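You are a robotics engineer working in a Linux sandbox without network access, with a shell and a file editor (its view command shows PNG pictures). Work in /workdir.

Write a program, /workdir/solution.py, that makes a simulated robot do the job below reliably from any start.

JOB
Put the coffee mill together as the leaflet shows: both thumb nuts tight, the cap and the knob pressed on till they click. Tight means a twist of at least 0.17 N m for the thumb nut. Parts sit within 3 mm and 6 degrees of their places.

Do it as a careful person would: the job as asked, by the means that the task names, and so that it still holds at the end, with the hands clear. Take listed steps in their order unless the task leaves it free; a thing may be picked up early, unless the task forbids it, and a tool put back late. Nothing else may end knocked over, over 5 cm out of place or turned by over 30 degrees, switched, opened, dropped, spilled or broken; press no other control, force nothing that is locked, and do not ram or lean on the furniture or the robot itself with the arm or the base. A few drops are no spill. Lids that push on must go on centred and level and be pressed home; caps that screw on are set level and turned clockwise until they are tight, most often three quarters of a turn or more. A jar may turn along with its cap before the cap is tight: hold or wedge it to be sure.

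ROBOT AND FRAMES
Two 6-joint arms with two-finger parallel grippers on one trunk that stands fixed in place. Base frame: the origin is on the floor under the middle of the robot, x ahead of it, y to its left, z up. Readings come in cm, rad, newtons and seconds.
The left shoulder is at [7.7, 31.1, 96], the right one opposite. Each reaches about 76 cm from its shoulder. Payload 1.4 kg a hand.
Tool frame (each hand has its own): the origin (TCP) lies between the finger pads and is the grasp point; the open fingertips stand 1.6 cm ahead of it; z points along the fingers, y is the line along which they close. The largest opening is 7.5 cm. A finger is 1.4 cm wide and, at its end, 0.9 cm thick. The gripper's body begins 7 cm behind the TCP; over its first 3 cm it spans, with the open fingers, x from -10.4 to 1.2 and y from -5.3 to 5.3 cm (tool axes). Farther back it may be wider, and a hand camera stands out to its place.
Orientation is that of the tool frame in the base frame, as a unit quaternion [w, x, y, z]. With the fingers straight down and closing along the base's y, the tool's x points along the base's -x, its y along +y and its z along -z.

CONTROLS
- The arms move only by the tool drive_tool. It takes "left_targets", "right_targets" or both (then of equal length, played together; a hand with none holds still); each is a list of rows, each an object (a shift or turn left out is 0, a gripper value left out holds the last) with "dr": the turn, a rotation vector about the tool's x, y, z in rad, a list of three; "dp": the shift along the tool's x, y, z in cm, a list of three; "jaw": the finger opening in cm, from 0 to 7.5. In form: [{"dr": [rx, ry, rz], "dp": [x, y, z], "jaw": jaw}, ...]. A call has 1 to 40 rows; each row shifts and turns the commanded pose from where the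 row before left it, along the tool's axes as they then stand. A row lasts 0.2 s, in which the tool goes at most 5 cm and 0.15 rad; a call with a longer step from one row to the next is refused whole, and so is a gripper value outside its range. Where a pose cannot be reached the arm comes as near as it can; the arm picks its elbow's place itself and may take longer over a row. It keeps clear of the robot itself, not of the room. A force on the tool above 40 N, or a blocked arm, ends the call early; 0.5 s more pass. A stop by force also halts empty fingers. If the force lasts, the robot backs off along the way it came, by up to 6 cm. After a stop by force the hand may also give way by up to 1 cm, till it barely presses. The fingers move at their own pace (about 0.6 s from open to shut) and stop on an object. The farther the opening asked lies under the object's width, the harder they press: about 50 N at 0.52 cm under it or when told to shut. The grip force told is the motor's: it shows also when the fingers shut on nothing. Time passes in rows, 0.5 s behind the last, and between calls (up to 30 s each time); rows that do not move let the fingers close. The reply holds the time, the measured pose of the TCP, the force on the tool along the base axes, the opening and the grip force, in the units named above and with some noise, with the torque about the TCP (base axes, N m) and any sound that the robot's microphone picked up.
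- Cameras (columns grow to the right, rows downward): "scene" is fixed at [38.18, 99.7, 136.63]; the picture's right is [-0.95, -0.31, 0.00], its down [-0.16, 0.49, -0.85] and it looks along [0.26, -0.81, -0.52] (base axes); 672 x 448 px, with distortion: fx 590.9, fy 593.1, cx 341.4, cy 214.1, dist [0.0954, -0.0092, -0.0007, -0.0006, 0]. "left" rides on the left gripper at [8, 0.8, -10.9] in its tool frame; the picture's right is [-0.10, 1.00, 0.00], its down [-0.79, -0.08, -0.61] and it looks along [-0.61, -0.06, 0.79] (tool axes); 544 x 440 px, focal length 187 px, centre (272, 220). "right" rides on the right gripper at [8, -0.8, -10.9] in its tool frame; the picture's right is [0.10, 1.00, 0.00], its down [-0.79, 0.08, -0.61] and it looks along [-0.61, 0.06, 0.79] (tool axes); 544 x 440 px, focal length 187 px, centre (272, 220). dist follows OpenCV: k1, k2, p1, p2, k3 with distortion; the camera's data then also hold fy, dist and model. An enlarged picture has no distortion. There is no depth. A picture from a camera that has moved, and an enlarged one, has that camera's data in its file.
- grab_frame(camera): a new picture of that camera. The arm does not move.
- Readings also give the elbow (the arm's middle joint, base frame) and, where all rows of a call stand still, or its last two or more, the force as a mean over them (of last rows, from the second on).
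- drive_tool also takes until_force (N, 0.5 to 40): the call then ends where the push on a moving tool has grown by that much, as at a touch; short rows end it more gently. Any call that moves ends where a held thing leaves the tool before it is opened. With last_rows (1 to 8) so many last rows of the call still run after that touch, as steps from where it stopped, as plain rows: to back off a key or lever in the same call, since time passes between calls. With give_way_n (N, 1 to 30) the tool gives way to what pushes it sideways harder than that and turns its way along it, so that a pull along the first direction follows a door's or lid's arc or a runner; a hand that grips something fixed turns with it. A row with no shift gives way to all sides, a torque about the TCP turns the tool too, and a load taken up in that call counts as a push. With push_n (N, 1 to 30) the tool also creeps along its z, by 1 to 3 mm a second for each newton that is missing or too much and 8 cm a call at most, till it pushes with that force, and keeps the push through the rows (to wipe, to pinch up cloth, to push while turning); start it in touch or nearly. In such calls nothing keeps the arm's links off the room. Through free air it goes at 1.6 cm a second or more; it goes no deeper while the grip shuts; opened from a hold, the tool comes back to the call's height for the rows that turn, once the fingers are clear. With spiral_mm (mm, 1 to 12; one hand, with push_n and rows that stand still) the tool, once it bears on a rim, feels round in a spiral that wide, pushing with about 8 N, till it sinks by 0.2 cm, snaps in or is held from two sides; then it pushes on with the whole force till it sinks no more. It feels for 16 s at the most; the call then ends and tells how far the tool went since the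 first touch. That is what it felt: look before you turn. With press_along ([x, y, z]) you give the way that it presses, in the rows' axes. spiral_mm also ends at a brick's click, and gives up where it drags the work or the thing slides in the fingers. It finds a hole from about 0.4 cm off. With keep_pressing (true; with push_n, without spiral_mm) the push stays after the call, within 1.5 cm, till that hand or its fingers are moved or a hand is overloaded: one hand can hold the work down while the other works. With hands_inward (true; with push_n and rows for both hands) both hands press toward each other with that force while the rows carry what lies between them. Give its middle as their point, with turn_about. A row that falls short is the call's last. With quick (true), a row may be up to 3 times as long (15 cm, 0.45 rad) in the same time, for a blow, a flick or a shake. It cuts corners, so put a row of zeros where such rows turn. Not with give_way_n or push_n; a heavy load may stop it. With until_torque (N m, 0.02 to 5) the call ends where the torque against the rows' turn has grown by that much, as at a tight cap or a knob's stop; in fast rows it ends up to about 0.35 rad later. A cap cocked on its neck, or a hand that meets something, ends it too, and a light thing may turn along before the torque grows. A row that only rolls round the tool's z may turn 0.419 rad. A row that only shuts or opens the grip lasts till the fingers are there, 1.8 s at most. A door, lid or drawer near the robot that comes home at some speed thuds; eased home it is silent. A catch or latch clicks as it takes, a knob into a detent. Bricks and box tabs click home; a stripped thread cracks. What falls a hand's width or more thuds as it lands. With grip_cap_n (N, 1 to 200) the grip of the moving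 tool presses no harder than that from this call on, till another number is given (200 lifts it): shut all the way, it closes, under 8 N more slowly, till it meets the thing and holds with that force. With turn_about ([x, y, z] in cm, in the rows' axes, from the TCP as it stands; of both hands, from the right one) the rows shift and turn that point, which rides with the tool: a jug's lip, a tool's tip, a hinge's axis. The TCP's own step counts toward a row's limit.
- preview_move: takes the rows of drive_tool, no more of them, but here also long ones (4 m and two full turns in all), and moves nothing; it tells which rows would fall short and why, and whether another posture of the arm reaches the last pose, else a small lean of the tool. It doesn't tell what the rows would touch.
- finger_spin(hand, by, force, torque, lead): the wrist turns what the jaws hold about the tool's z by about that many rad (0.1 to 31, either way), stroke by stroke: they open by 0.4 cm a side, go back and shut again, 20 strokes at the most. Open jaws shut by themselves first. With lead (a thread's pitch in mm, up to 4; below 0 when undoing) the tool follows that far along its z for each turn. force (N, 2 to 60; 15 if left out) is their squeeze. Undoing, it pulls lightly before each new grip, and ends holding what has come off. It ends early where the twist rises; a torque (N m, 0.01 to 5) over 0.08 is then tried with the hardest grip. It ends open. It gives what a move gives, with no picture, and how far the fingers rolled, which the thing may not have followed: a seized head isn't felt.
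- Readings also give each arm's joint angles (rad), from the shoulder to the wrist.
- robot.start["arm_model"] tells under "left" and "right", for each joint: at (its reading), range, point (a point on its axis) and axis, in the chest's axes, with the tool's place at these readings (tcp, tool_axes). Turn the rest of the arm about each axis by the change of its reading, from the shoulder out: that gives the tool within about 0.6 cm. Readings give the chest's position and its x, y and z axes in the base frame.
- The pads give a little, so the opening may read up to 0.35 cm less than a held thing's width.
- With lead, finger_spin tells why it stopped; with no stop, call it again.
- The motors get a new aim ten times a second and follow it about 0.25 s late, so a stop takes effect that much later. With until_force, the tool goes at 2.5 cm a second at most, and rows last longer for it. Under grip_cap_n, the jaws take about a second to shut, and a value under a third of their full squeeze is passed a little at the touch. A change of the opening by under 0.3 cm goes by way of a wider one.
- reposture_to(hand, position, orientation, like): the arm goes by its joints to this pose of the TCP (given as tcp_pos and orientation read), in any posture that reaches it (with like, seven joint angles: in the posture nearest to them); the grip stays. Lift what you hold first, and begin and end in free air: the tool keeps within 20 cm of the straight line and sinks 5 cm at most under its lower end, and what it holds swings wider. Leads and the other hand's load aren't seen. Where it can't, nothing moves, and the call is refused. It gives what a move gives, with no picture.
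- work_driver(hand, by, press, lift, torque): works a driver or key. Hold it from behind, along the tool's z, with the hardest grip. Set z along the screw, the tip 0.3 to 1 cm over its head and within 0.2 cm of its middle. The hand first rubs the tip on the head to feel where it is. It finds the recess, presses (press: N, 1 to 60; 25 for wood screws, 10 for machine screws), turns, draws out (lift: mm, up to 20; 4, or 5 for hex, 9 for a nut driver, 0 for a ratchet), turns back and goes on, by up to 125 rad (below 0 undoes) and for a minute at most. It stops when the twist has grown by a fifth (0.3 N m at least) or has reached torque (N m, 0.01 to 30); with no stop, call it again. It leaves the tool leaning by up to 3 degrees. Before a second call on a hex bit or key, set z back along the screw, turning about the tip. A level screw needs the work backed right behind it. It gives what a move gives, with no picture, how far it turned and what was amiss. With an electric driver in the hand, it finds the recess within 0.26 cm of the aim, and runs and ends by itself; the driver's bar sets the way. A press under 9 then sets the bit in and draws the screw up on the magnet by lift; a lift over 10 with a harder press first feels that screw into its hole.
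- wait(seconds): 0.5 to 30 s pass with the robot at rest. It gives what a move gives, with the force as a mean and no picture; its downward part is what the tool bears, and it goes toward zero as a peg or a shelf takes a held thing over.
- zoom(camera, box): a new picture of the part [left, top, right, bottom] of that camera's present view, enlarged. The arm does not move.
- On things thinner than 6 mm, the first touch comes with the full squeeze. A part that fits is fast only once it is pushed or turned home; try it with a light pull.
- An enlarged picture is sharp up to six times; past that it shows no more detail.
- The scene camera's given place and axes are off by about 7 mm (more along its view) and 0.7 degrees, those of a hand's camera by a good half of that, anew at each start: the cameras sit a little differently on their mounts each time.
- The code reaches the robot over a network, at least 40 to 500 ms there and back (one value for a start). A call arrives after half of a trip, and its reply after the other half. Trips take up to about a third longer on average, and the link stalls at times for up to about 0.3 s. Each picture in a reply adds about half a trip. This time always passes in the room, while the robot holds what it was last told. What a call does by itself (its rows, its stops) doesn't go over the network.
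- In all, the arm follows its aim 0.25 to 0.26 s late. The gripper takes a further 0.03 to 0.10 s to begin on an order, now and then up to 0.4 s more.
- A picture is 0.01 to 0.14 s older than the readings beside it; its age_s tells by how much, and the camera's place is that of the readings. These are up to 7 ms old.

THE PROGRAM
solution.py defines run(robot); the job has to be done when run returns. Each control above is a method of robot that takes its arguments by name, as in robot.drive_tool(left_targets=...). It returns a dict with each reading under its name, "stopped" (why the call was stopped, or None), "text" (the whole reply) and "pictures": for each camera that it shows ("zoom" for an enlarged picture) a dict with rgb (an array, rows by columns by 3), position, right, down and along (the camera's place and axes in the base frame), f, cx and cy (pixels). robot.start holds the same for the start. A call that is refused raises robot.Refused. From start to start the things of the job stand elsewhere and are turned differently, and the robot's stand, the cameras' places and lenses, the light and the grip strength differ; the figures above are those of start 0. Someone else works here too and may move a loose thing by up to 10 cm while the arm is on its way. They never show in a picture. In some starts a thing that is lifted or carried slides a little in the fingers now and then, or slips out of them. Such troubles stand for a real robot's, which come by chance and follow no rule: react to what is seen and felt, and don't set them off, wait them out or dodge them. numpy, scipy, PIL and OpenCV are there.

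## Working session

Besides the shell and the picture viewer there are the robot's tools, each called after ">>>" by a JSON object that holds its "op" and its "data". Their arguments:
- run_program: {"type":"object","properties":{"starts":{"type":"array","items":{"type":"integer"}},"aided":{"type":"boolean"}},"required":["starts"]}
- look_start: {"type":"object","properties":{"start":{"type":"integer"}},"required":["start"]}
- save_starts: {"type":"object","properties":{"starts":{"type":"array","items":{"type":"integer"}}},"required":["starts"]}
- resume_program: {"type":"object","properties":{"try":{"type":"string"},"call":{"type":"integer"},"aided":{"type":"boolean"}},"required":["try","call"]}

Start 0 reads:
clock: 0.0
left_tcp_pos: [26.18, 46.42, 99.66]
left_orientation: [-0.002, -0.002, 1.0, 0.004]
left_wrist_force: [-0.3, 0.1, -0.3]
left_ft_torque: [-0.01, 0.01, 0.02]
left_grip_width: 7.53
left_gripper_force: 0.1
left_joint angles: [-0.585, 0.089, 0.0, 1.669, 1.382, 1.58, -0.579]
left_elbow: [9.47, 32.02, 122.38]
right_tcp_pos: [26.3, -45.97, 102.41]
right_orientation: [-0.001, 0.002, 1.0, -0.007]
right_wrist_force: [0.2, -0.1, 0.0]
right_ft_torque: [-0.03, -0.01, -0.01]
right_grip_width: 7.48
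right_gripper_force: 0.0
right_joint angles: [-0.567, 0.091, 0.0, 1.555, 1.489, 1.583, -0.565]
right_elbow: [9.65, -32.41, 122.15]
chest position: [-0.01, -0.02, 96.01]
chest axes: [[1.0, 0.0, 0.0], [0.0, 1.0, 0.0], [0.0, 0.0, 1.0]]
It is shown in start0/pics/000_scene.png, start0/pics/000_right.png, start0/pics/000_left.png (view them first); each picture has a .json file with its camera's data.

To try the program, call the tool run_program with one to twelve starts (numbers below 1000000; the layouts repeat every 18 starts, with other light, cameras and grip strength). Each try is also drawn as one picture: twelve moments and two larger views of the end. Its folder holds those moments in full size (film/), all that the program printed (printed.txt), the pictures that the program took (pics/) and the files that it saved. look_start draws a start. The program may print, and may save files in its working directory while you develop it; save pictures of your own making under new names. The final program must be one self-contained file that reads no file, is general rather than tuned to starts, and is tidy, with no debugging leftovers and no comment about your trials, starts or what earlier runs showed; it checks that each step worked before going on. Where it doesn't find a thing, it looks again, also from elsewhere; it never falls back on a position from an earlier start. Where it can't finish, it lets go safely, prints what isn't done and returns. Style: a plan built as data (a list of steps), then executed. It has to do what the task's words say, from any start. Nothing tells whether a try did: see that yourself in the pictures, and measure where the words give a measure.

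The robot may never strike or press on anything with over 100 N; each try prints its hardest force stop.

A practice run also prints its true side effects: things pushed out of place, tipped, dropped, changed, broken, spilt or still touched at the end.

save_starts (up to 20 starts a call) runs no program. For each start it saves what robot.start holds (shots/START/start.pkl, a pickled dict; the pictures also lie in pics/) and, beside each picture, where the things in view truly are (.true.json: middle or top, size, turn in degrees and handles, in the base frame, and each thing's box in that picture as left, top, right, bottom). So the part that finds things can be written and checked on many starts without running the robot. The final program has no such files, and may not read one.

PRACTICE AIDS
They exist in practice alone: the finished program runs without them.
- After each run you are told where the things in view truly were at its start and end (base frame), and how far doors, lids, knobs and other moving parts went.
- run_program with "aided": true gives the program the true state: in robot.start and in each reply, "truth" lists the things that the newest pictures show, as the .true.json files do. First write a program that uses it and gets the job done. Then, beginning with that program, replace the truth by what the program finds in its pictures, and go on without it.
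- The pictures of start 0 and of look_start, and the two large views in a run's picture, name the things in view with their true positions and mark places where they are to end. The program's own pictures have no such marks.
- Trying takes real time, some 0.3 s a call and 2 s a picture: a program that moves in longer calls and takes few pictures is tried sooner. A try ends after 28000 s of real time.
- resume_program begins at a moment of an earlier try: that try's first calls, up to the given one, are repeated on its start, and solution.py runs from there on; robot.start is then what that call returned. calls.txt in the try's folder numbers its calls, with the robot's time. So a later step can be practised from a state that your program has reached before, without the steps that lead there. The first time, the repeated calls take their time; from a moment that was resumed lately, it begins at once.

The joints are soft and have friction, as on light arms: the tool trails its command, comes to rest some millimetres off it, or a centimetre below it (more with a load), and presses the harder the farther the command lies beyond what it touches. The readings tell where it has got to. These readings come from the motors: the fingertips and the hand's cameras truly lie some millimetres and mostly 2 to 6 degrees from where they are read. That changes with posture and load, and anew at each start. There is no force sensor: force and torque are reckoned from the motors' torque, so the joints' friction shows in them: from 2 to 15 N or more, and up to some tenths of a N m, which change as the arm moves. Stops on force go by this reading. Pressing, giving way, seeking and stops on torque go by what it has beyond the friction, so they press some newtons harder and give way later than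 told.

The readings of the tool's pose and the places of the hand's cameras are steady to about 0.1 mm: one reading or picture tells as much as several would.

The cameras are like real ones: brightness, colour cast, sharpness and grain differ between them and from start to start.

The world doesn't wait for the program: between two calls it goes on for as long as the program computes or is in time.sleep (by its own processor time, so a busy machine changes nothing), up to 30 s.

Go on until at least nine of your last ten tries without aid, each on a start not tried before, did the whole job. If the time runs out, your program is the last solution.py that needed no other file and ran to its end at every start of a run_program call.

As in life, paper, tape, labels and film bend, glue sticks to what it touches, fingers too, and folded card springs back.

```bash
cd /workdir; ls -laR . | head -60; cat start0/pics/*.json; nproc; free -g; python -c "import cv2, scipy, numpy; print(cv2.__version__, scipy.__version__, numpy.__version__)"
```

```text
.:
total 16
drwxr-xr-x  4 agent agent 4096 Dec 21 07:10 .
drwxr-xr-x 22 root  root  4096 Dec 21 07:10 ..
drwxr-xr-x  2 agent agent 4096 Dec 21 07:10 pics
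drwxr-xr-x  3 agent agent 4096 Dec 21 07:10 start0

./pics:
total 8
drwxr-xr-x 2 agent agent 4096 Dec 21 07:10 .
drwxr-xr-x 4 agent agent 4096 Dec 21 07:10 ..

./start0:
total 12
drwxr-xr-x 3 agent agent 4096 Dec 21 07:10 .
drwxr-xr-x 4 agent agent 4096 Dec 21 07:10 ..
drwxr-xr-x 2 agent agent 4096 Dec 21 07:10 pics

./start0/pics:
total 1004
drwxr-xr-x 2 agent agent   4096 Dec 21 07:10 .
drwxr-xr-x 3 agent agent   4096 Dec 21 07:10 ..
-rw-r--r-- 1 agent agent    196 Jan  1  1970 000_left.json
-rw-r--r-- 1 agent agent 293912 Jan  1  1970 000_left.png
-rw-r--r-- 1 agent agent    198 Jan  1  1970 000_right.json
-rw-r--r-- 1 agent agent 302650 Jan  1  1970 000_right.png
-rw-r--r-- 1 agent agent    276 Jan  1  1970 000_scene.json
-rw-r--r-- 1 agent agent 406699 Jan  1  1970 000_scene.png
{"position": [18.13, 47.1, 110.63], "right": [0.0946, 0.9955, 0.0089], "down": [0.7893, -0.0804, 0.6087], "along": [0.6067, -0.0505, -0.7933], "f": 186.8, "cx": 272.0, "cy": 220.0, "age_s": 0.041}{"position": [18.26, -46.56, 113.27], "right": [-0.0936, 0.9955, -0.0134], "down": [0.7886, 0.0824, 0.6095], "along": [0.6078, 0.0464, -0.7927], "f": 186.8, "cx": 272.0, "cy": 220.0, "age_s": 0.026}{"position": [38.18, 99.7, 136.63], "right": [-0.9513, -0.3082, 0.0], "down": [-0.1599, 0.4936, -0.8549], "along": [0.2635, -0.8132, -0.5189], "f": 590.9, "cx": 341.4, "cy": 214.1, "fy": 593.1, "dist": [0.0954, -0.0092, -0.0007, -0.0006, 0], "model": "radial", "age_s": 0.025}2
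               total        used        free      shared  buff/cache   available
Mem:               3           0           3           0           0           3
Swap:              0           0           0
4.12.0 1.16.1 2.3.5
```

View /workdir/start0/pics/000_scene.png

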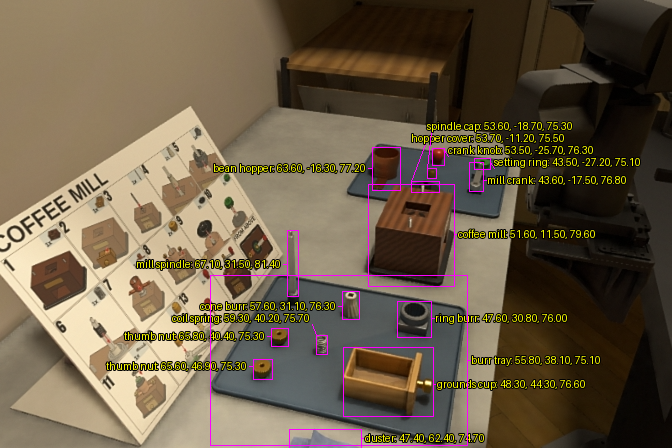

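View /workdir/start0/pics/000_right.png

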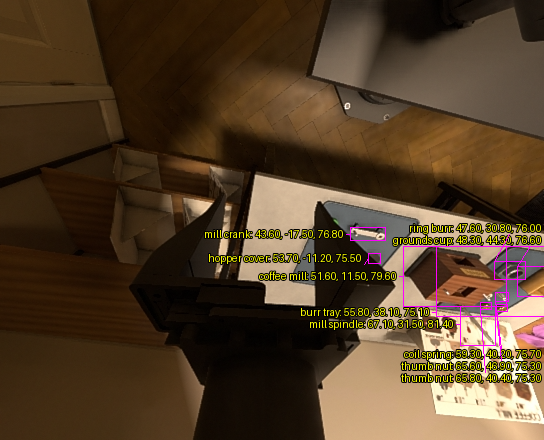

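View /workdir/start0/pics/000_left.png

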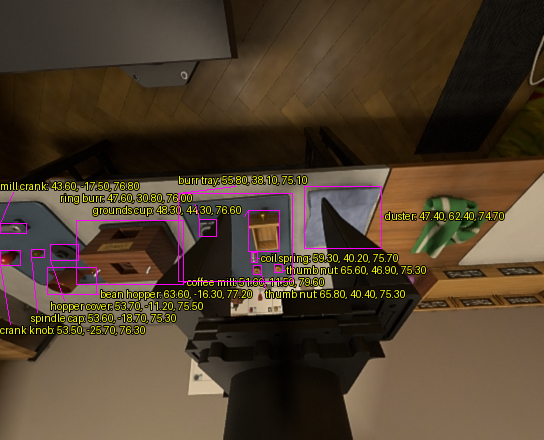

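>>> {"op": "save_starts", "data": {"starts": [0,1,2,3,4,5,6,7,8,9,10,11,12,13,14,15,16,17]}}

```text
shots/0: start.pkl, pics/000_scene.true.json, pics/000_right.true.json, pics/000_left.true.json
shots/1: start.pkl, pics/000_scene.true.json, pics/000_right.true.json, pics/000_left.true.json
shots/2: start.pkl, pics/000_scene.true.json, pics/000_right.true.json, pics/000_left.true.json
shots/3: start.pkl, pics/000_scene.true.json, pics/000_right.true.json, pics/000_left.true.json
shots/4: start.pkl, pics/000_scene.true.json, pics/000_right.true.json, pics/000_left.true.json
shots/5: start.pkl, pics/000_scene.true.json, pics/000_right.true.json, pics/000_left.true.json
shots/6: start.pkl, pics/000_scene.true.json, pics/000_right.true.json, pics/000_left.true.json
shots/7: start.pkl, pics/000_scene.true.json, pics/000_right.true.json, pics/000_left.true.json
shots/8: start.pkl, pics/000_scene.true.json, pics/000_right.true.json, pics/000_left.true.json
shots/9: start.pkl, pics/000_scene.true.json, pics/000_right.true.json, pics/000_left.true.json
shots/10: start.pkl, pics/000_scene.true.json, pics/000_right.true.json, pics/000_left.true.json
shots/11: start.pkl, pics/000_scene.true.json, pics/000_right.true.json, pics/000_left.true.json
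shots/12: start.pkl, pics/000_scene.true.json, pics/000_right.true.json, pics/000_left.true.json
shots/13: start.pkl, pics/000_scene.true.json, pics/000_right.true.json, pics/000_left.true.json
shots/14: start.pkl, pics/000_scene.true.json, pics/000_right.true.json, pics/000_left.true.json
shots/15: start.pkl, pics/000_scene.true.json, pics/000_right.true.json, pics/000_left.true.json
shots/16: start.pkl, pics/000_scene.true.json, pics/000_right.true.json, pics/000_left.true.json
shots/17: start.pkl, pics/000_scene.true.json, pics/000_right.true.json, pics/000_left.true.json
```

```bash
cd /workdir; cat > solution.py <<'EOF'
import numpy as np, pickle
from PIL import Image
def run(robot):
    print({k:(v if k not in ('pictures',) else list(v)) for k,v in robot.start.items()})
    boxes=[[0,100,290,448],[0,180,130,320],[60,150,190,290],[130,100,260,240],[30,280,160,410],[100,240,230,370],[170,180,300,310],[90,340,220,448],
      [200,220,350,390],[330,270,470,420],[360,170,470,290],[345,135,510,225]]
    for i,b in enumerate(boxes):
        r=robot.zoom(camera='scene',box=b)
        p=r['pictures']['zoom']
        print(i,p['rgb'].shape,{k:v for k,v in p.items() if k!='rgb'}, r['clock'] if 'clock' in r else None)
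    print(r)
EOF
```

```text
(no output)
```

>>> {"op": "run_program", "data": {"starts": [0], "aided": true}}

```text
start 0: the program ran to its end; ended at 3 s after 12 calls; force stops 0; side effects: none; picture: runs/002_start0/film.png
truly, at the start (base frame, cm): coffee mill middle [51.6, 11.5, 79.6], turned -89.0 degrees; grounds cup middle [48.3, 44.3, 76.6], turned -88.0 degrees; mill spindle middle [67.1, 31.5, 81.4], turned -88.0 degrees; cone burr middle [57.6, 31.1, 76.3], turned -88.0 degrees; coil spring middle [59.3, 40.2, 75.7], turned -88.0 degrees; ring burr middle [47.6, 30.8, 76.0], turned -88.0 degrees; bean hopper middle [63.6, -16.3, 77.2], turned -91.0 degrees; hopper cover middle [53.7, -11.2, 75.5], turned -91.0 degrees; setting ring middle [43.5, -27.2, 75.1], turned -91.0 degrees; mill crank middle [43.6, -17.5, 76.8], turned -91.0 degrees; thumb nut middle [65.6, 46.9, 75.3], turned -88.0 degrees; thumb nut middle [65.8, 40.4, 75.3], turned -88.0 degrees; spindle cap middle [53.6, -18.7, 75.3], turned -91.0 degrees; crank knob middle [53.5, -25.7, 76.3], turned -91.0 degrees; duster middle [47.4, 62.4, 74.7]; burr tray middle [55.8, 38.1, 75.1], turned -88.0 degrees
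truly, at the end (base frame, cm): coffee mill middle [51.6, 11.5, 79.6], turned -89.0 degrees; grounds cup middle [48.3, 44.3, 76.6], turned -88.0 degrees; mill spindle middle [67.1, 31.5, 81.4], turned -88.0 degrees; cone burr middle [57.6, 31.1, 76.3], turned -88.0 degrees; coil spring middle [59.3, 40.2, 75.7], turned -88.0 degrees; ring burr middle [47.6, 30.8, 76.0], turned -88.0 degrees; bean hopper middle [63.6, -16.3, 77.2], turned -91.0 degrees; hopper cover middle [53.7, -11.2, 75.5], turned -91.0 degrees; setting ring middle [43.5, -27.2, 75.1], turned -91.0 degrees; mill crank middle [43.6, -17.5, 76.8], turned -91.0 degrees; thumb nut middle [65.6, 46.9, 75.3], turned -88.0 degrees; thumb nut middle [65.8, 40.4, 75.3], turned -88.0 degrees; spindle cap middle [53.6, -18.7, 75.3], turned -91.0 degrees; crank knob middle [53.5, -25.7, 76.3], turned -91.0 degrees; duster middle [47.4, 62.4, 74.7]; burr tray middle [55.8, 38.1, 75.1], turned -88.0 degrees
entre': [53.7, -11.2, 75.5], 'size': [6.0, 6.0, 2.1], 'yaw': -91.0, 'tilt': 0, 'foot_top_z': [74.5, 76.6]}, {'name': 'setting ring', 'centre': [43.5, -27.2, 75.1], 'size': [3.4, 3.4, 1.2], 'yaw': -91.0, 'tilt': 0, 'foot_top_z': [74.5, 75.7]}, {'name': 'mill crank', 'centre': [43.6, -17.5, 76.8], 'size': [9.2, 2.2, 2.7], 'yaw': -91.0, 'tilt': 0, 'foot_top_z': [75.5, 78.2]}, {'name': 'thumb nut', 'centre': [65.6, 46.9, 75.3], 'size': [2.4, 2.4, 1.6], 'yaw': -88.0, 'tilt': 0, 'foot_top_z': [74.5, 76.1]}, {'name': 'thumb nut', 'centre': [65.8, 40.4, 75.3], 'size': [2.4, 2.4, 1.6], 'yaw': -88.0, 'tilt': 0, 'foot_top_z': [74.5, 76.1]}, {'name': 'spindle cap', 'centre': [53.6, -18.7, 75.3], 'size': [1.8, 1.8, 1.6], 'yaw': -91.0, 'tilt': 0, 'foot_top_z': [74.5, 76.1]}, {'name': 'crank knob', 'centre': [53.5, -25.7, 76.3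], 'size': [2.8, 2.8, 3.6], 'yaw': -91.0, 'tilt': 0, 'foot_top_z': [74.5, 78.0]}, {'name': 'duster', 'centre': [47.4, 62.4, 74.7], 'corners': [[57.5, 70.1, 74.5], [38.9, 70.2, 74.7], [38.8, 54.6, 75.3], [57.5, 55.2, 74.1]], 'top_z': 76.7}, {'name': 'burr tray', 'centre': [55.8, 38.1, 75.1], 'size': [26.0, 32.0, 2.2], 'yaw': -88.0, 'tilt': 0, 'foot_top_z': [74.0, 76.2]}], 'pictures': {'zoom': {'position': array([ 38.18,  99.7 , 136.63]), 'right': array([-0.9513, -0.3082,  0.    ]), 'down': array([-0.1599,  0.4936, -0.8549]), 'along': array([ 0.2635, -0.8132, -0.5189]), 'f': 2424.6, 'cx': -15.0, 'cy': 362.9, 'age_s': 0.039, 'rgb': array([[[109, 100,  84],
        [109,  99,  83],
        [110, 101,  83],
        ...,
        [ 28,  23,  16],
        [ 27,  23,  16],
        [ 26,  23,  16]],

       [[111, 102,  86],
        [111, 102,  85],
        [112, 102,  85],
        ...,
        [ 28,  23,  16],
        [ 27,  23,  16],
        [ 28,  25,  17]],

       [[110, 100,  83],
        [110, 101,  84],
        [110, 101,  84],
        ...,
        [ 28,  24,  17],
        [ 27,  23,  17],
        [ 26,  22,  15]],

       ...,

       [[121, 111,  93],
        [121, 110,  93],
        [121, 110,  92],
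        ...,
        [136, 125, 104],
        [137, 126, 105],
        [137, 125, 103]],

       [[122, 112,  94],
        [123, 111,  94],
        [123, 112,  94],
        ...,
        [135, 124, 103],
        [136, 125, 104],
        [136, 125, 103]],

       [[123, 112,  94],
        [123, 111,  93],
        [122, 111,  92],
        ...,
        [136, 125, 103],
        [138, 126, 105],
        [136, 125, 103]]], shape=(448, 672, 3), dtype=uint8)}}}
```

```bash
cd /workdir; ls -R runs | head -80; head -c 9000 runs/002_start0/printed.txt; cat runs/002_start0/calls.txt; cat shots/0/pics/000_scene.true.json
```

```text
runs:
002_start0

runs/002_start0:
calls.txt
film
film.png
pics
printed.txt
solution.py

runs/002_start0/film:
00_0s.png
01_0s.png
02_0s.png
03_0s.png
04_0s.png
05_0s.png
06_3s.png
07_3s.png
08_3s.png
09_3s.png
10_3s.png
11_3s.png

runs/002_start0/pics:
000_left.json
000_left.png
000_right.json
000_right.png
000_scene.json
000_scene.png
001_zoom.json
001_zoom.png
002_zoom.json
002_zoom.png
003_zoom.json
003_zoom.png
004_zoom.json
004_zoom.png
005_zoom.json
005_zoom.png
006_zoom.json
006_zoom.png
007_zoom.json
007_zoom.png
008_zoom.json
008_zoom.png
009_zoom.json
009_zoom.png
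010_zoom.json
010_zoom.png
011_zoom.json
011_zoom.png
012_zoom.json
012_zoom.png
{'stopped': None, 'text': 'clock: 0.0\nleft_tcp_pos: [26.18, 46.42, 99.66]\nleft_orientation: [-0.002, -0.002, 1.0, 0.004]\nleft_wrist_force: [-0.3, 0.1, -0.3]\nleft_ft_torque: [-0.01, 0.01, 0.02]\nleft_grip_width: 7.53\nleft_gripper_force: 0.1\nleft_joint angles: [-0.585, 0.089, 0.0, 1.669, 1.382, 1.58, -0.579]\nleft_elbow: [9.47, 32.02, 122.38]\nright_tcp_pos: [26.3, -45.97, 102.41]\nright_orientation: [-0.001, 0.002, 1.0, -0.007]\nright_wrist_force: [0.2, -0.1, 0.0]\nright_ft_torque: [-0.03, -0.01, -0.01]\nright_grip_width: 7.48\nright_gripper_force: 0.0\nright_joint angles: [-0.567, 0.091, 0.0, 1.555, 1.489, 1.583, -0.565]\nright_elbow: [9.65, -32.41, 122.15]\nchest position: [-0.01, -0.02, 96.01]\nchest axes: [[1.0, 0.0, 0.0], [0.0, 1.0, 0.0], [0.0, 0.0, 1.0]]', 'clock': 0.0, 'left_tcp_pos': [26.18, 46.42, 99.66], 'left_orientation': [-0.002, -0.002, 1.0, 0.004], 'left_wrist_force': [-0.3, 0.1, -0.3], 'left_ft_torque': [-0.01, 0.01, 0.02], 'left_grip_width': 7.53, 'left_gripper_force': 0.1, 'left_joint angles': [-0.585, 0.089, 0.0, 1.669, 1.382, 1.58, -0.579], 'left_elbow': [9.47, 32.02, 122.38], 'right_tcp_pos': [26.3, -45.97, 102.41], 'right_orientation': [-0.001, 0.002, 1.0, -0.007], 'right_wrist_force': [0.2, -0.1, 0.0], 'right_ft_torque': [-0.03, -0.01, -0.01], 'right_grip_width': 7.48, 'right_gripper_force': 0.0, 'right_joint angles': [-0.567, 0.091, 0.0, 1.555, 1.489, 1.583, -0.565], 'right_elbow': [9.65, -32.41, 122.15], 'chest position': [-0.01, -0.02, 96.01], 'chest axes': [[1.0, 0.0, 0.0], [0.0, 1.0, 0.0], [0.0, 0.0, 1.0]], 'truth': [{'name': 'coffee mill', 'centre': [51.6, 11.5, 79.6], 'size': [17.0, 13.0, 11.2], 'yaw': -89.0, 'tilt': 0, 'foot_top_z': [74.0, 85.2]}, {'name':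 'grounds cup', 'centre': [48.3, 44.3, 76.6], 'size': [7.0, 11.3, 4.3], 'yaw': -88.0, 'tilt': 0, 'foot_top_z': [74.5, 78.8]}, {'name': 'mill spindle', 'centre': [67.1, 31.5, 81.4], 'size': [1.6, 1.6, 13.8], 'yaw': -88.0, 'tilt': 0, 'foot_top_z': [74.5, 88.3]}, {'name': 'cone burr', 'centre': [57.6, 31.1, 76.3], 'size': [2.8, 2.8, 3.6], 'yaw': -88.0, 'tilt': 0, 'foot_top_z': [74.5, 78.1]}, {'name': 'coil spring', 'centre': [59.3, 40.2, 75.7], 'size': [1.7, 1.7, 2.4], 'yaw': -88.0, 'tilt': 0, 'foot_top_z': [74.5, 76.9]}, {'name': 'ring burr', 'centre': [47.6, 30.8, 76.0], 'size': [4.4, 4.4, 3.0], 'yaw': -88.0, 'tilt': 0, 'foot_top_z': [74.5, 77.5]}, {'name': 'bean hopper', 'centre': [63.6, -16.3, 77.2], 'size': [14.6, 6.1, 5.5], 'yaw': -91.0, 'tilt': 0, 'foot_top_z': [74.5, 80.0]}, {'name': 'hopper cover', 'centre': [53.7, -11.2, 75.5], 'size': [6.0, 6.0, 2.1], 'yaw': -91.0, 'tilt': 0, 'foot_top_z': [74.5, 76.6]}, {'name': 'setting ring', 'centre': [43.5, -27.2, 75.1], 'size': [3.4, 3.4, 1.2], 'yaw': -91.0, 'tilt': 0, 'foot_top_z': [74.5, 75.7]}, {'name': 'mill crank', 'centre': [43.6, -17.5, 76.8], 'size': [9.2, 2.2, 2.7], 'yaw': -91.0, 'tilt': 0, 'foot_top_z': [75.5, 78.2]}, {'name': 'thumb nut', 'centre': [65.6, 46.9, 75.3], 'size': [2.4, 2.4, 1.6], 'yaw': -88.0, 'tilt': 0, 'foot_top_z': [74.5, 76.1]}, {'name': 'thumb nut', 'centre': [65.8, 40.4, 75.3], 'size': [2.4, 2.4, 1.6], 'yaw': -88.0, 'tilt': 0, 'foot_top_z': [74.5, 76.1]}, {'name': 'spindle cap', 'centre': [53.6, -18.7, 75.3], 'size': [1.8, 1.8, 1.6], 'yaw': -91.0, 'tilt': 0, 'foot_top_z': [74.5, 76.1]}, {'name': 'crank knob', 'centre': [53.5, -25.7, 76.3], 'size': [2.8, 2.8, 3.6], 'yaw': -91.0, 'tilt': 0, 'foot_top_z': [74.5, 78.0]}, {'name': 'duster', 'centre': [47.4, 62.4, 74.7], 'corners': [[57.5, 70.1, 74.5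], [38.9, 70.2, 74.7], [38.8, 54.6, 75.3], [57.5, 55.2, 74.1]], 'top_z': 76.7}, {'name': 'burr tray', 'centre': [55.8, 38.1, 75.1], 'size': [26.0, 32.0, 2.2], 'yaw': -88.0, 'tilt': 0, 'foot_top_z': [74.0, 76.2]}], 'pictures': ['scene', 'right', 'left'], 'arm_model': {'left': {'at': [-0.58434, 0.08866, 0.0, 1.66836, 1.38265, 1.58005, -0.58032], 'range': [[-2.58309, 3.01942], [-1.53589, 2.05949], [0.0, 0.0], [0.03491, 3.05433], [-1.53589, 1.53589], [0.03491, 3.10669], [-2.05949, 2.05949]], 'point': [[6.0, 30.0, -4.09], [7.67, 31.1, 0.0], [7.67, 31.1, 0.0], [9.62, 32.39, 26.3], [30.63, 46.29, 27.66], [33.93, 48.48, 20.27], [30.62, 46.33, 16.73]], 'axis': [[0.0, 0.0, -1.0], [-0.5517, 0.8341, 0.0], [0.0, 0.0, 0.0], [-0.5517, 0.8341, 0.0], [-0.5517, 0.8341, 0.0], [0.8341, 0.5517, 0.002], [0.0034, -0.0088, 1.0]], 'slides': [False, False, False, False, False, False, False], 'tcp': [26.18, 46.42, 3.64], 'tool_axes': [[-1.0, -0.0041, 0.0034], [-0.0041, 1.0, 0.0088], [-0.0034, 0.0088, -1.0]]}, 'right': {'at': [-0.56741, 0.09093, 0.0, 1.55509, 1.48911, 1.58389, -0.56479], 'range': [[-2.58309, 3.01942], [-1.53589, 2.05949], [0.0, 0.0], [0.03491, 3.05433], [-1.53589, 1.53589], [0.03491, 3.10669], [-2.05949, 2.05949]], 'point': [[6.0, -30.0, -4.09], [7.69, -31.07, 0.0], [7.69, -31.07, 0.0], [9.71, -32.36, 26.29], [30.69, -45.73, 30.43], [34.06, -47.88, 23.06], [30.73, -45.81, 19.5]], 'axis': [[0.0, 0.0, 1.0], [0.5374, 0.8433, 0.0], [0.0, 0.0, 0.0], [0.5374, 0.8433, 0.0], [0.5374, 0.8433, 0.0], [-0.8433, 0.5374, -0.0064], [-0.0016, -0.0145, -0.9999]], 'slides': [False, False, False, False, False, False, False], 'tcp': [26.3, -45.99, 6.41], 'tool_axes': [[-1.0, 0.0026, 0.0015], [0.0026, 0.9999, -0.0145], [-0.0016, -0.0145, -0.9999]]}}}
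0 (448, 672, 3) {'position': array([ 38.18,  99.7 , 136.63]), 'right': array([-0.9513, -0.3082,  0.    ]), 'down': array([-0.1599,  0.4936, -0.8549]), 'along': array([ 0.2635, -0.8132, -0.5189]), 'f': 772.0, 'cx': 452.9, 'cy': 147.7, 'age_s': 0.018} None
1 (448, 672, 3) {'position': array([ 38.18,  99.7 , 136.63]), 'right': array([-0.9513, -0.3082,  0.    ]), 'down': array([-0.1599,  0.4936, -0.8549]), 'along': array([ 0.2635, -0.8132, -0.5189]), 'f': 1925.0, 'cx': 1129.3, 'cy': 109.1, 'age_s': 0.046} None
2 (448, 672, 3) {'position': array([ 38.18,  99.7 , 136.63]), 'right': array([-0.9513, -0.3082,  0.    ]), 'down': array([-0.1599,  0.4936, -0.8549]), 'along': array([ 0.2635, -0.8132, -0.5189]), 'f': 1913.4, 'cx': 1025.3, 'cy': 204.9, 'age_s': 0.04} None
3 (448, 672, 3) {'position': array([ 38.18,  99.7 , 136.63]), 'right': array([-0.9513, -0.3082,  0.    ]), 'down': array([-0.1599,  0.4936, -0.8549]), 'along': array([ 0.2635, -0.8132, -0.5189]), 'f': 1907.8, 'cx': 803.5, 'cy': 364.8, 'age_s': 0.034} None
4 (448, 672, 3) {'position': array([ 38.18,  99.7 , 136.63]), 'right': array([-0.9513, -0.3082,  0.    ]), 'down': array([-0.1599,  0.4936, -0.8549]), 'along': array([ 0.2635, -0.8132, -0.5189]), 'f': 2073.0, 'cx': 1180.4, 'cy': -224.8, 'age_s': 0.038} None
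5 (448, 672, 3) {'position': array([ 38.18,  99.7 , 136.63]), 'right': array([-0.9513, -0.3082,  0.    ]), 'down': array([-0.1599,  0.4936, -0.8549]), 'along': array([ 0.2635, -0.8132, -0.5189]), 'f': 2062.3, 'cx': 942.9, 'cy': -89.1, 'age_s': 0.022} None
6 (448, 672, 3) {'position': array([ 38.18,  99.7 , 136.63]), 'right': array([-0.9513, -0.3082,  0.    ]), 'down': array([-0.1599,  0.4936, -0.8549]), 'along': array([ 0.2635, -0.8132, -0.5189]), 'f': 2049.2, 'cx': 702.1, 'cy': 117.6, 'age_s': 0.036} None
7 (448, 672, 3) {'position': array([ 38.18,  99.7 , 136.63]), 'right': array([-0.9513, -0.3082,  0.    ]), 'down': array([-0.1599,  0.4936, -0.8549]), 'along': array([ 0.2635, -0.8132, -0.5189]), 'f': 2495.7, 'cx': 1107.6, 'cy': -519.5, 'age_s': 0.02} None
8 (448, 672, 3) {'position': array([ 38.18,  99.7 , 136.63]), 'right': array([-0.9513, -0.3082,  0.    ]), 'down': array([-0.1599,  0.4936, -0.8549]), 'along': array([ 0.2635, -0.8132, -0.5189]), 'f': 1575.1, 'cx': 511.8, 'cy': -15.7, 'age_s': 0.037} None
9 (448, 672, 3) {'position': array([ 38.18,  99.7 , 136.63]), 'right': array([-0.9513, -0.3082,  0.    ]), 'down': array([-0.1599,  0.4936, -0.8549]), 'along': array([ 0.2635, -0.8132, -0.5189]), 'f': 1794.6, 'cx': 158.9, 'cy': -168.6, 'age_s': 0.031} None
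10 (448, 672, 3) {'position': array([ 38.18,  99.7 , 136.63]), 'right': array([-0.9513, -0.3082,  0.    ]), 'down': array([-0.1599,  0.4936, -0.8549]), 'along': array([ 0.2635, -0.8132, -0.5189]), 'f': 2216.2, 'cx': 60.9, 'cy': 164.6, 'age_s': 0.035} None
11 (448, 672, 3) {'position': array([ 38.18,  99.7 , 136.63]), 'right': array([-0.9513, -0.3082,  0.    ]), 'down': array([-0.1599,  0.4936, -0.8549]), 'along': array([ 0.2635, -0.8132, -0.5189]), 'f': 2424.6, 'cx': -15.0, 'cy': 362.9, 'age_s': 0.039} None
{'stopped': None, 'text': '4.10 times; it has an f, cx and cy of its own', '4.10 times; it has an f, cx and cy of its own': '', 'truth': [{'name': 'coffee mill', 'centre': [51.6, 11.5, 79.6], 'size': [17.0, 13.0, 11.2], 'yaw': -89.0, 'tilt': 0, 'foot_top_z': [74.0, 85.2]}, {'name': 'grounds cup', 'centre': [48.3, 44.3, 76.6], 'size': [7.0, 11.3, 4.3], 'yaw': -88.0, 'tilt': 0, 'foot_top_z': [74.5, 78.8]}, {'name': 'mill spindle', 'centre': [67.1, 31.5, 81.4], 'size': [1.6, 1.6, 13.8], 'yaw': -88.0, 'tilt': 0, 'foot_top_z': [74.5, 88.3]}, {'name': 'cone burr', 'centre': [57.6, 31.1, 76.3], 'size': [2.8, 2.8, 3.6], 'yaw': -88.0, 'tilt': 0, 'foot_to1 0.2 s zoom
2 0.4 s zoom
3 0.7 s zoom
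4 0.9 s zoom
5 1.2 s zoom
6 1.5 s zoom
7 1.7 s zoom
8 2.0 s zoom
9 2.2 s zoom
10 2.5 s zoom
11 2.8 s zoom
12 3.0 s zoom
{"time_s": 0.0, "things": [{"name": "coffee mill", "centre": [51.6, 11.5, 79.6], "size": [17.0, 13.0, 11.2], "yaw": -89.0, "tilt": 0, "foot_top_z": [74.0, 85.2], "box": [368, 184, 454, 286]}, {"name": "grounds cup", "centre": [48.3, 44.3, 76.6], "size": [7.0, 11.3, 4.3], "yaw": -88.0, "tilt": 0, "foot_top_z": [74.5, 78.8], "box": [343, 347, 433, 416]}, {"name": "mill spindle", "centre": [67.1, 31.5, 81.4], "size": [1.6, 1.6, 13.8], "yaw": -88.0, "tilt": 0, "foot_top_z": [74.5, 88.3], "box": [287, 230, 298, 296]}, {"name": "cone burr", "centre": [57.6, 31.1, 76.3], "size": [2.8, 2.8, 3.6], "yaw": -88.0, "tilt": 0, "foot_top_z": [74.5, 78.1], "box": [342, 291, 359, 319]}, {"name": "coil spring", "centre": [59.3, 40.2, 75.7], "size": [1.7, 1.7, 2.4], "yaw": -88.0, "tilt": 0, "foot_top_z": [74.5, 76.9], "box": [316, 335, 327, 354]}, {"name": "ring burr", "centre": [47.6, 30.8, 76.0], "size": [4.4, 4.4, 3.0], "yaw": -88.0, "tilt": 0, "foot_top_z": [74.5, 77.5], "box": [397, 301, 431, 337]}, {"name": "bean hopper", "centre": [63.6, -16.3, 77.2], "size": [14.6, 6.1, 5.5], "yaw": -91.0, "tilt": 0, "foot_top_z": [74.5, 80.0], "box": [372, 147, 400, 190]}, {"name": "hopper cover", "centre": [53.7, -11.2, 75.5], "size": [6.0, 6.0, 2.1], "yaw": -91.0, "tilt": 0, "foot_top_z": [74.5, 76.6], "box": [411, 181, 439, 192]}, {"name": "setting ring", "centre": [43.5, -27.2, 75.1], "size": [3.4, 3.4, 1.2], "yaw": -91.0, "tilt": 0, "foot_top_z": [74.5, 75.7], "box": [474, 158, 490, 169]}, {"name": "mill crank", "centre": [43.6, -17.5, 76.8], "size": [9.2, 2.2, 2.7], "yaw": -91.0, "tilt": 0, "foot_top_z": [75.5, 78.2], "box": [469, 162, 483, 191]}, {"name": "thumb nut", "centre":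 [65.6, 46.9, 75.3], "size": [2.4, 2.4, 1.6], "yaw": -88.0, "tilt": 0, "foot_top_z": [74.5, 76.1], "box": [253, 359, 272, 379]}, {"name": "thumb nut", "centre": [65.8, 40.4, 75.3], "size": [2.4, 2.4, 1.6], "yaw": -88.0, "tilt": 0, "foot_top_z": [74.5, 76.1], "box": [271, 328, 288, 346]}, {"name": "spindle cap", "centre": [53.6, -18.7, 75.3], "size": [1.8, 1.8, 1.6], "yaw": -91.0, "tilt": 0, "foot_top_z": [74.5, 76.1], "box": [427, 168, 436, 178]}, {"name": "crank knob", "centre": [53.5, -25.7, 76.3], "size": [2.8, 2.8, 3.6], "yaw": -91.0, "tilt": 0, "foot_top_z": [74.5, 78.0], "box": [432, 148, 444, 165]}, {"name": "duster", "centre": [47.4, 62.4, 74.7], "corners": [[57.5, 70.1, 74.5], [38.9, 70.2, 74.7], [38.8, 54.6, 75.3], [57.5, 55.2, 74.1]], "top_z": 76.7, "box": [289, 429, 361, 449]}, {"name": "burr tray", "centre": [55.8, 38.1, 75.1], "size": [26.0, 32.0, 2.2], "yaw": -88.0, "tilt": 0, "foot_top_z": [74.0, 76.2], "box": [210, 275, 467, 445]}]}
```

View /workdir/runs/002_start0/film.png

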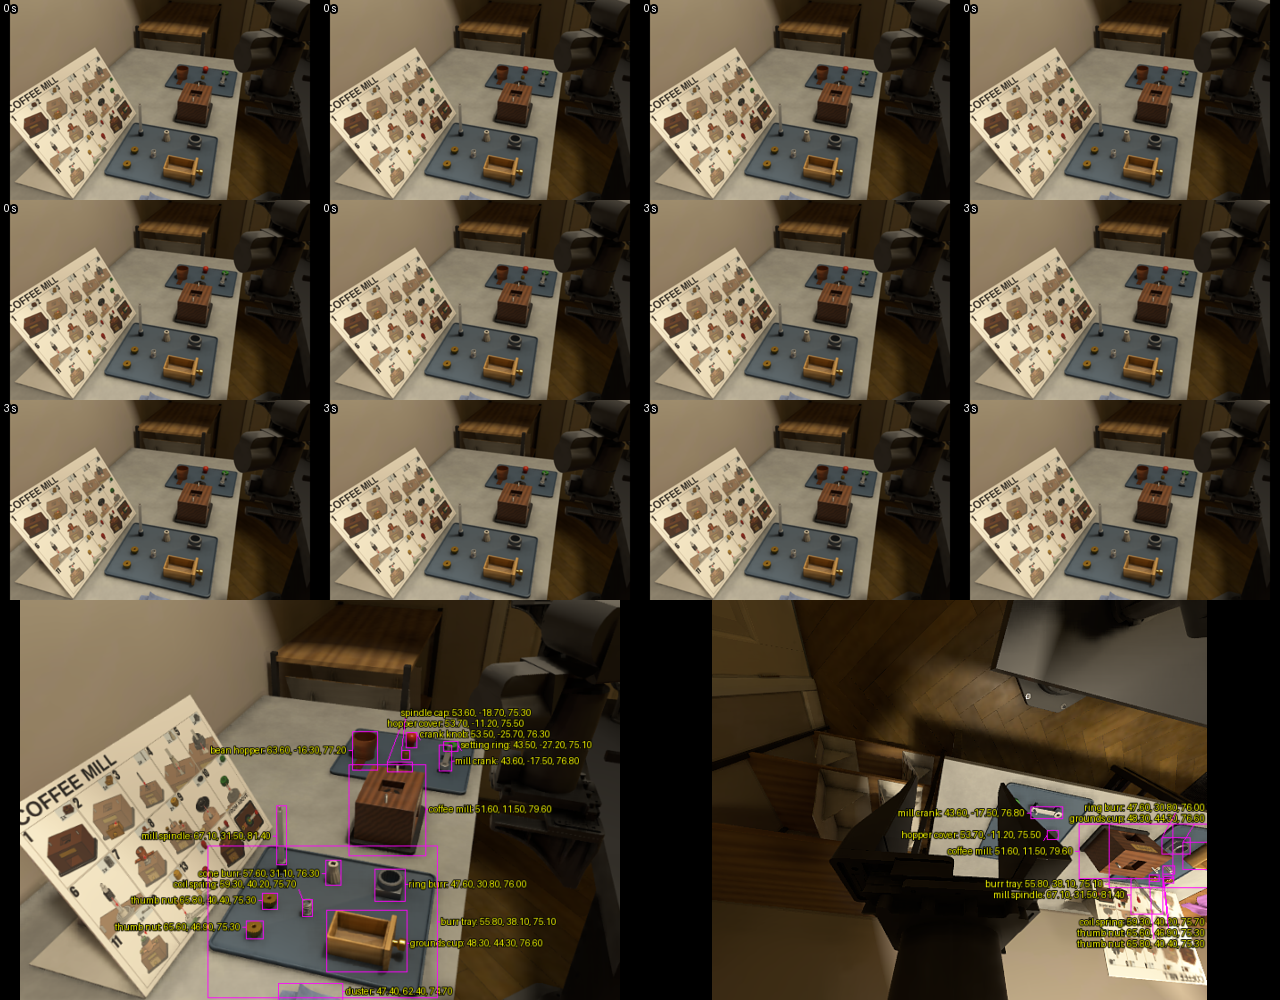

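```bash
cd /workdir; cat > mont.py <<'EOF'
import sys, cv2, numpy as np
def mont(files, out, cols=2, scale=1.0, labels=None):
    ims=[cv2.imread(f) if isinstance(f,str) else f for f in files]
    h=max(i.shape[0] for i in ims); w=max(i.shape[1] for i in ims)
    rows=(len(ims)+cols-1)//cols
    M=np.zeros((rows*h,cols*w,3),np.uint8)
    for k,i in enumerate(ims):
        r,c=divmod(k,cols); M[r*h:r*h+i.shape[0],c*w:c*w+i.shape[1]]=i
        lab = labels[k] if labels else (files[k].split('/')[-1][:-4] if isinstance(files[k],str) else '')
        cv2.putText(M,lab,(c*w+4,r*h+16),0,0.55,(0,255,255),1,cv2.LINE_AA)
    if scale!=1: M=cv2.resize(M,None,fx=scale,fy=scale,interpolation=cv2.INTER_AREA if scale<1 else cv2.INTER_CUBIC)
    cv2.imwrite(out,M)
if __name__=='__main__':
    mont(sys.argv[4:],sys.argv[1],int(sys.argv[2]),float(sys.argv[3]))
EOF
python mont.py pics/a.png 2 1 runs/002_start0/pics/00{2,3,4,5,6,7}_zoom.png; python mont.py pics/b.png 2 1 runs/002_start0/pics/0{09,10,11,12}_zoom.png
```

```text
(no output)
```

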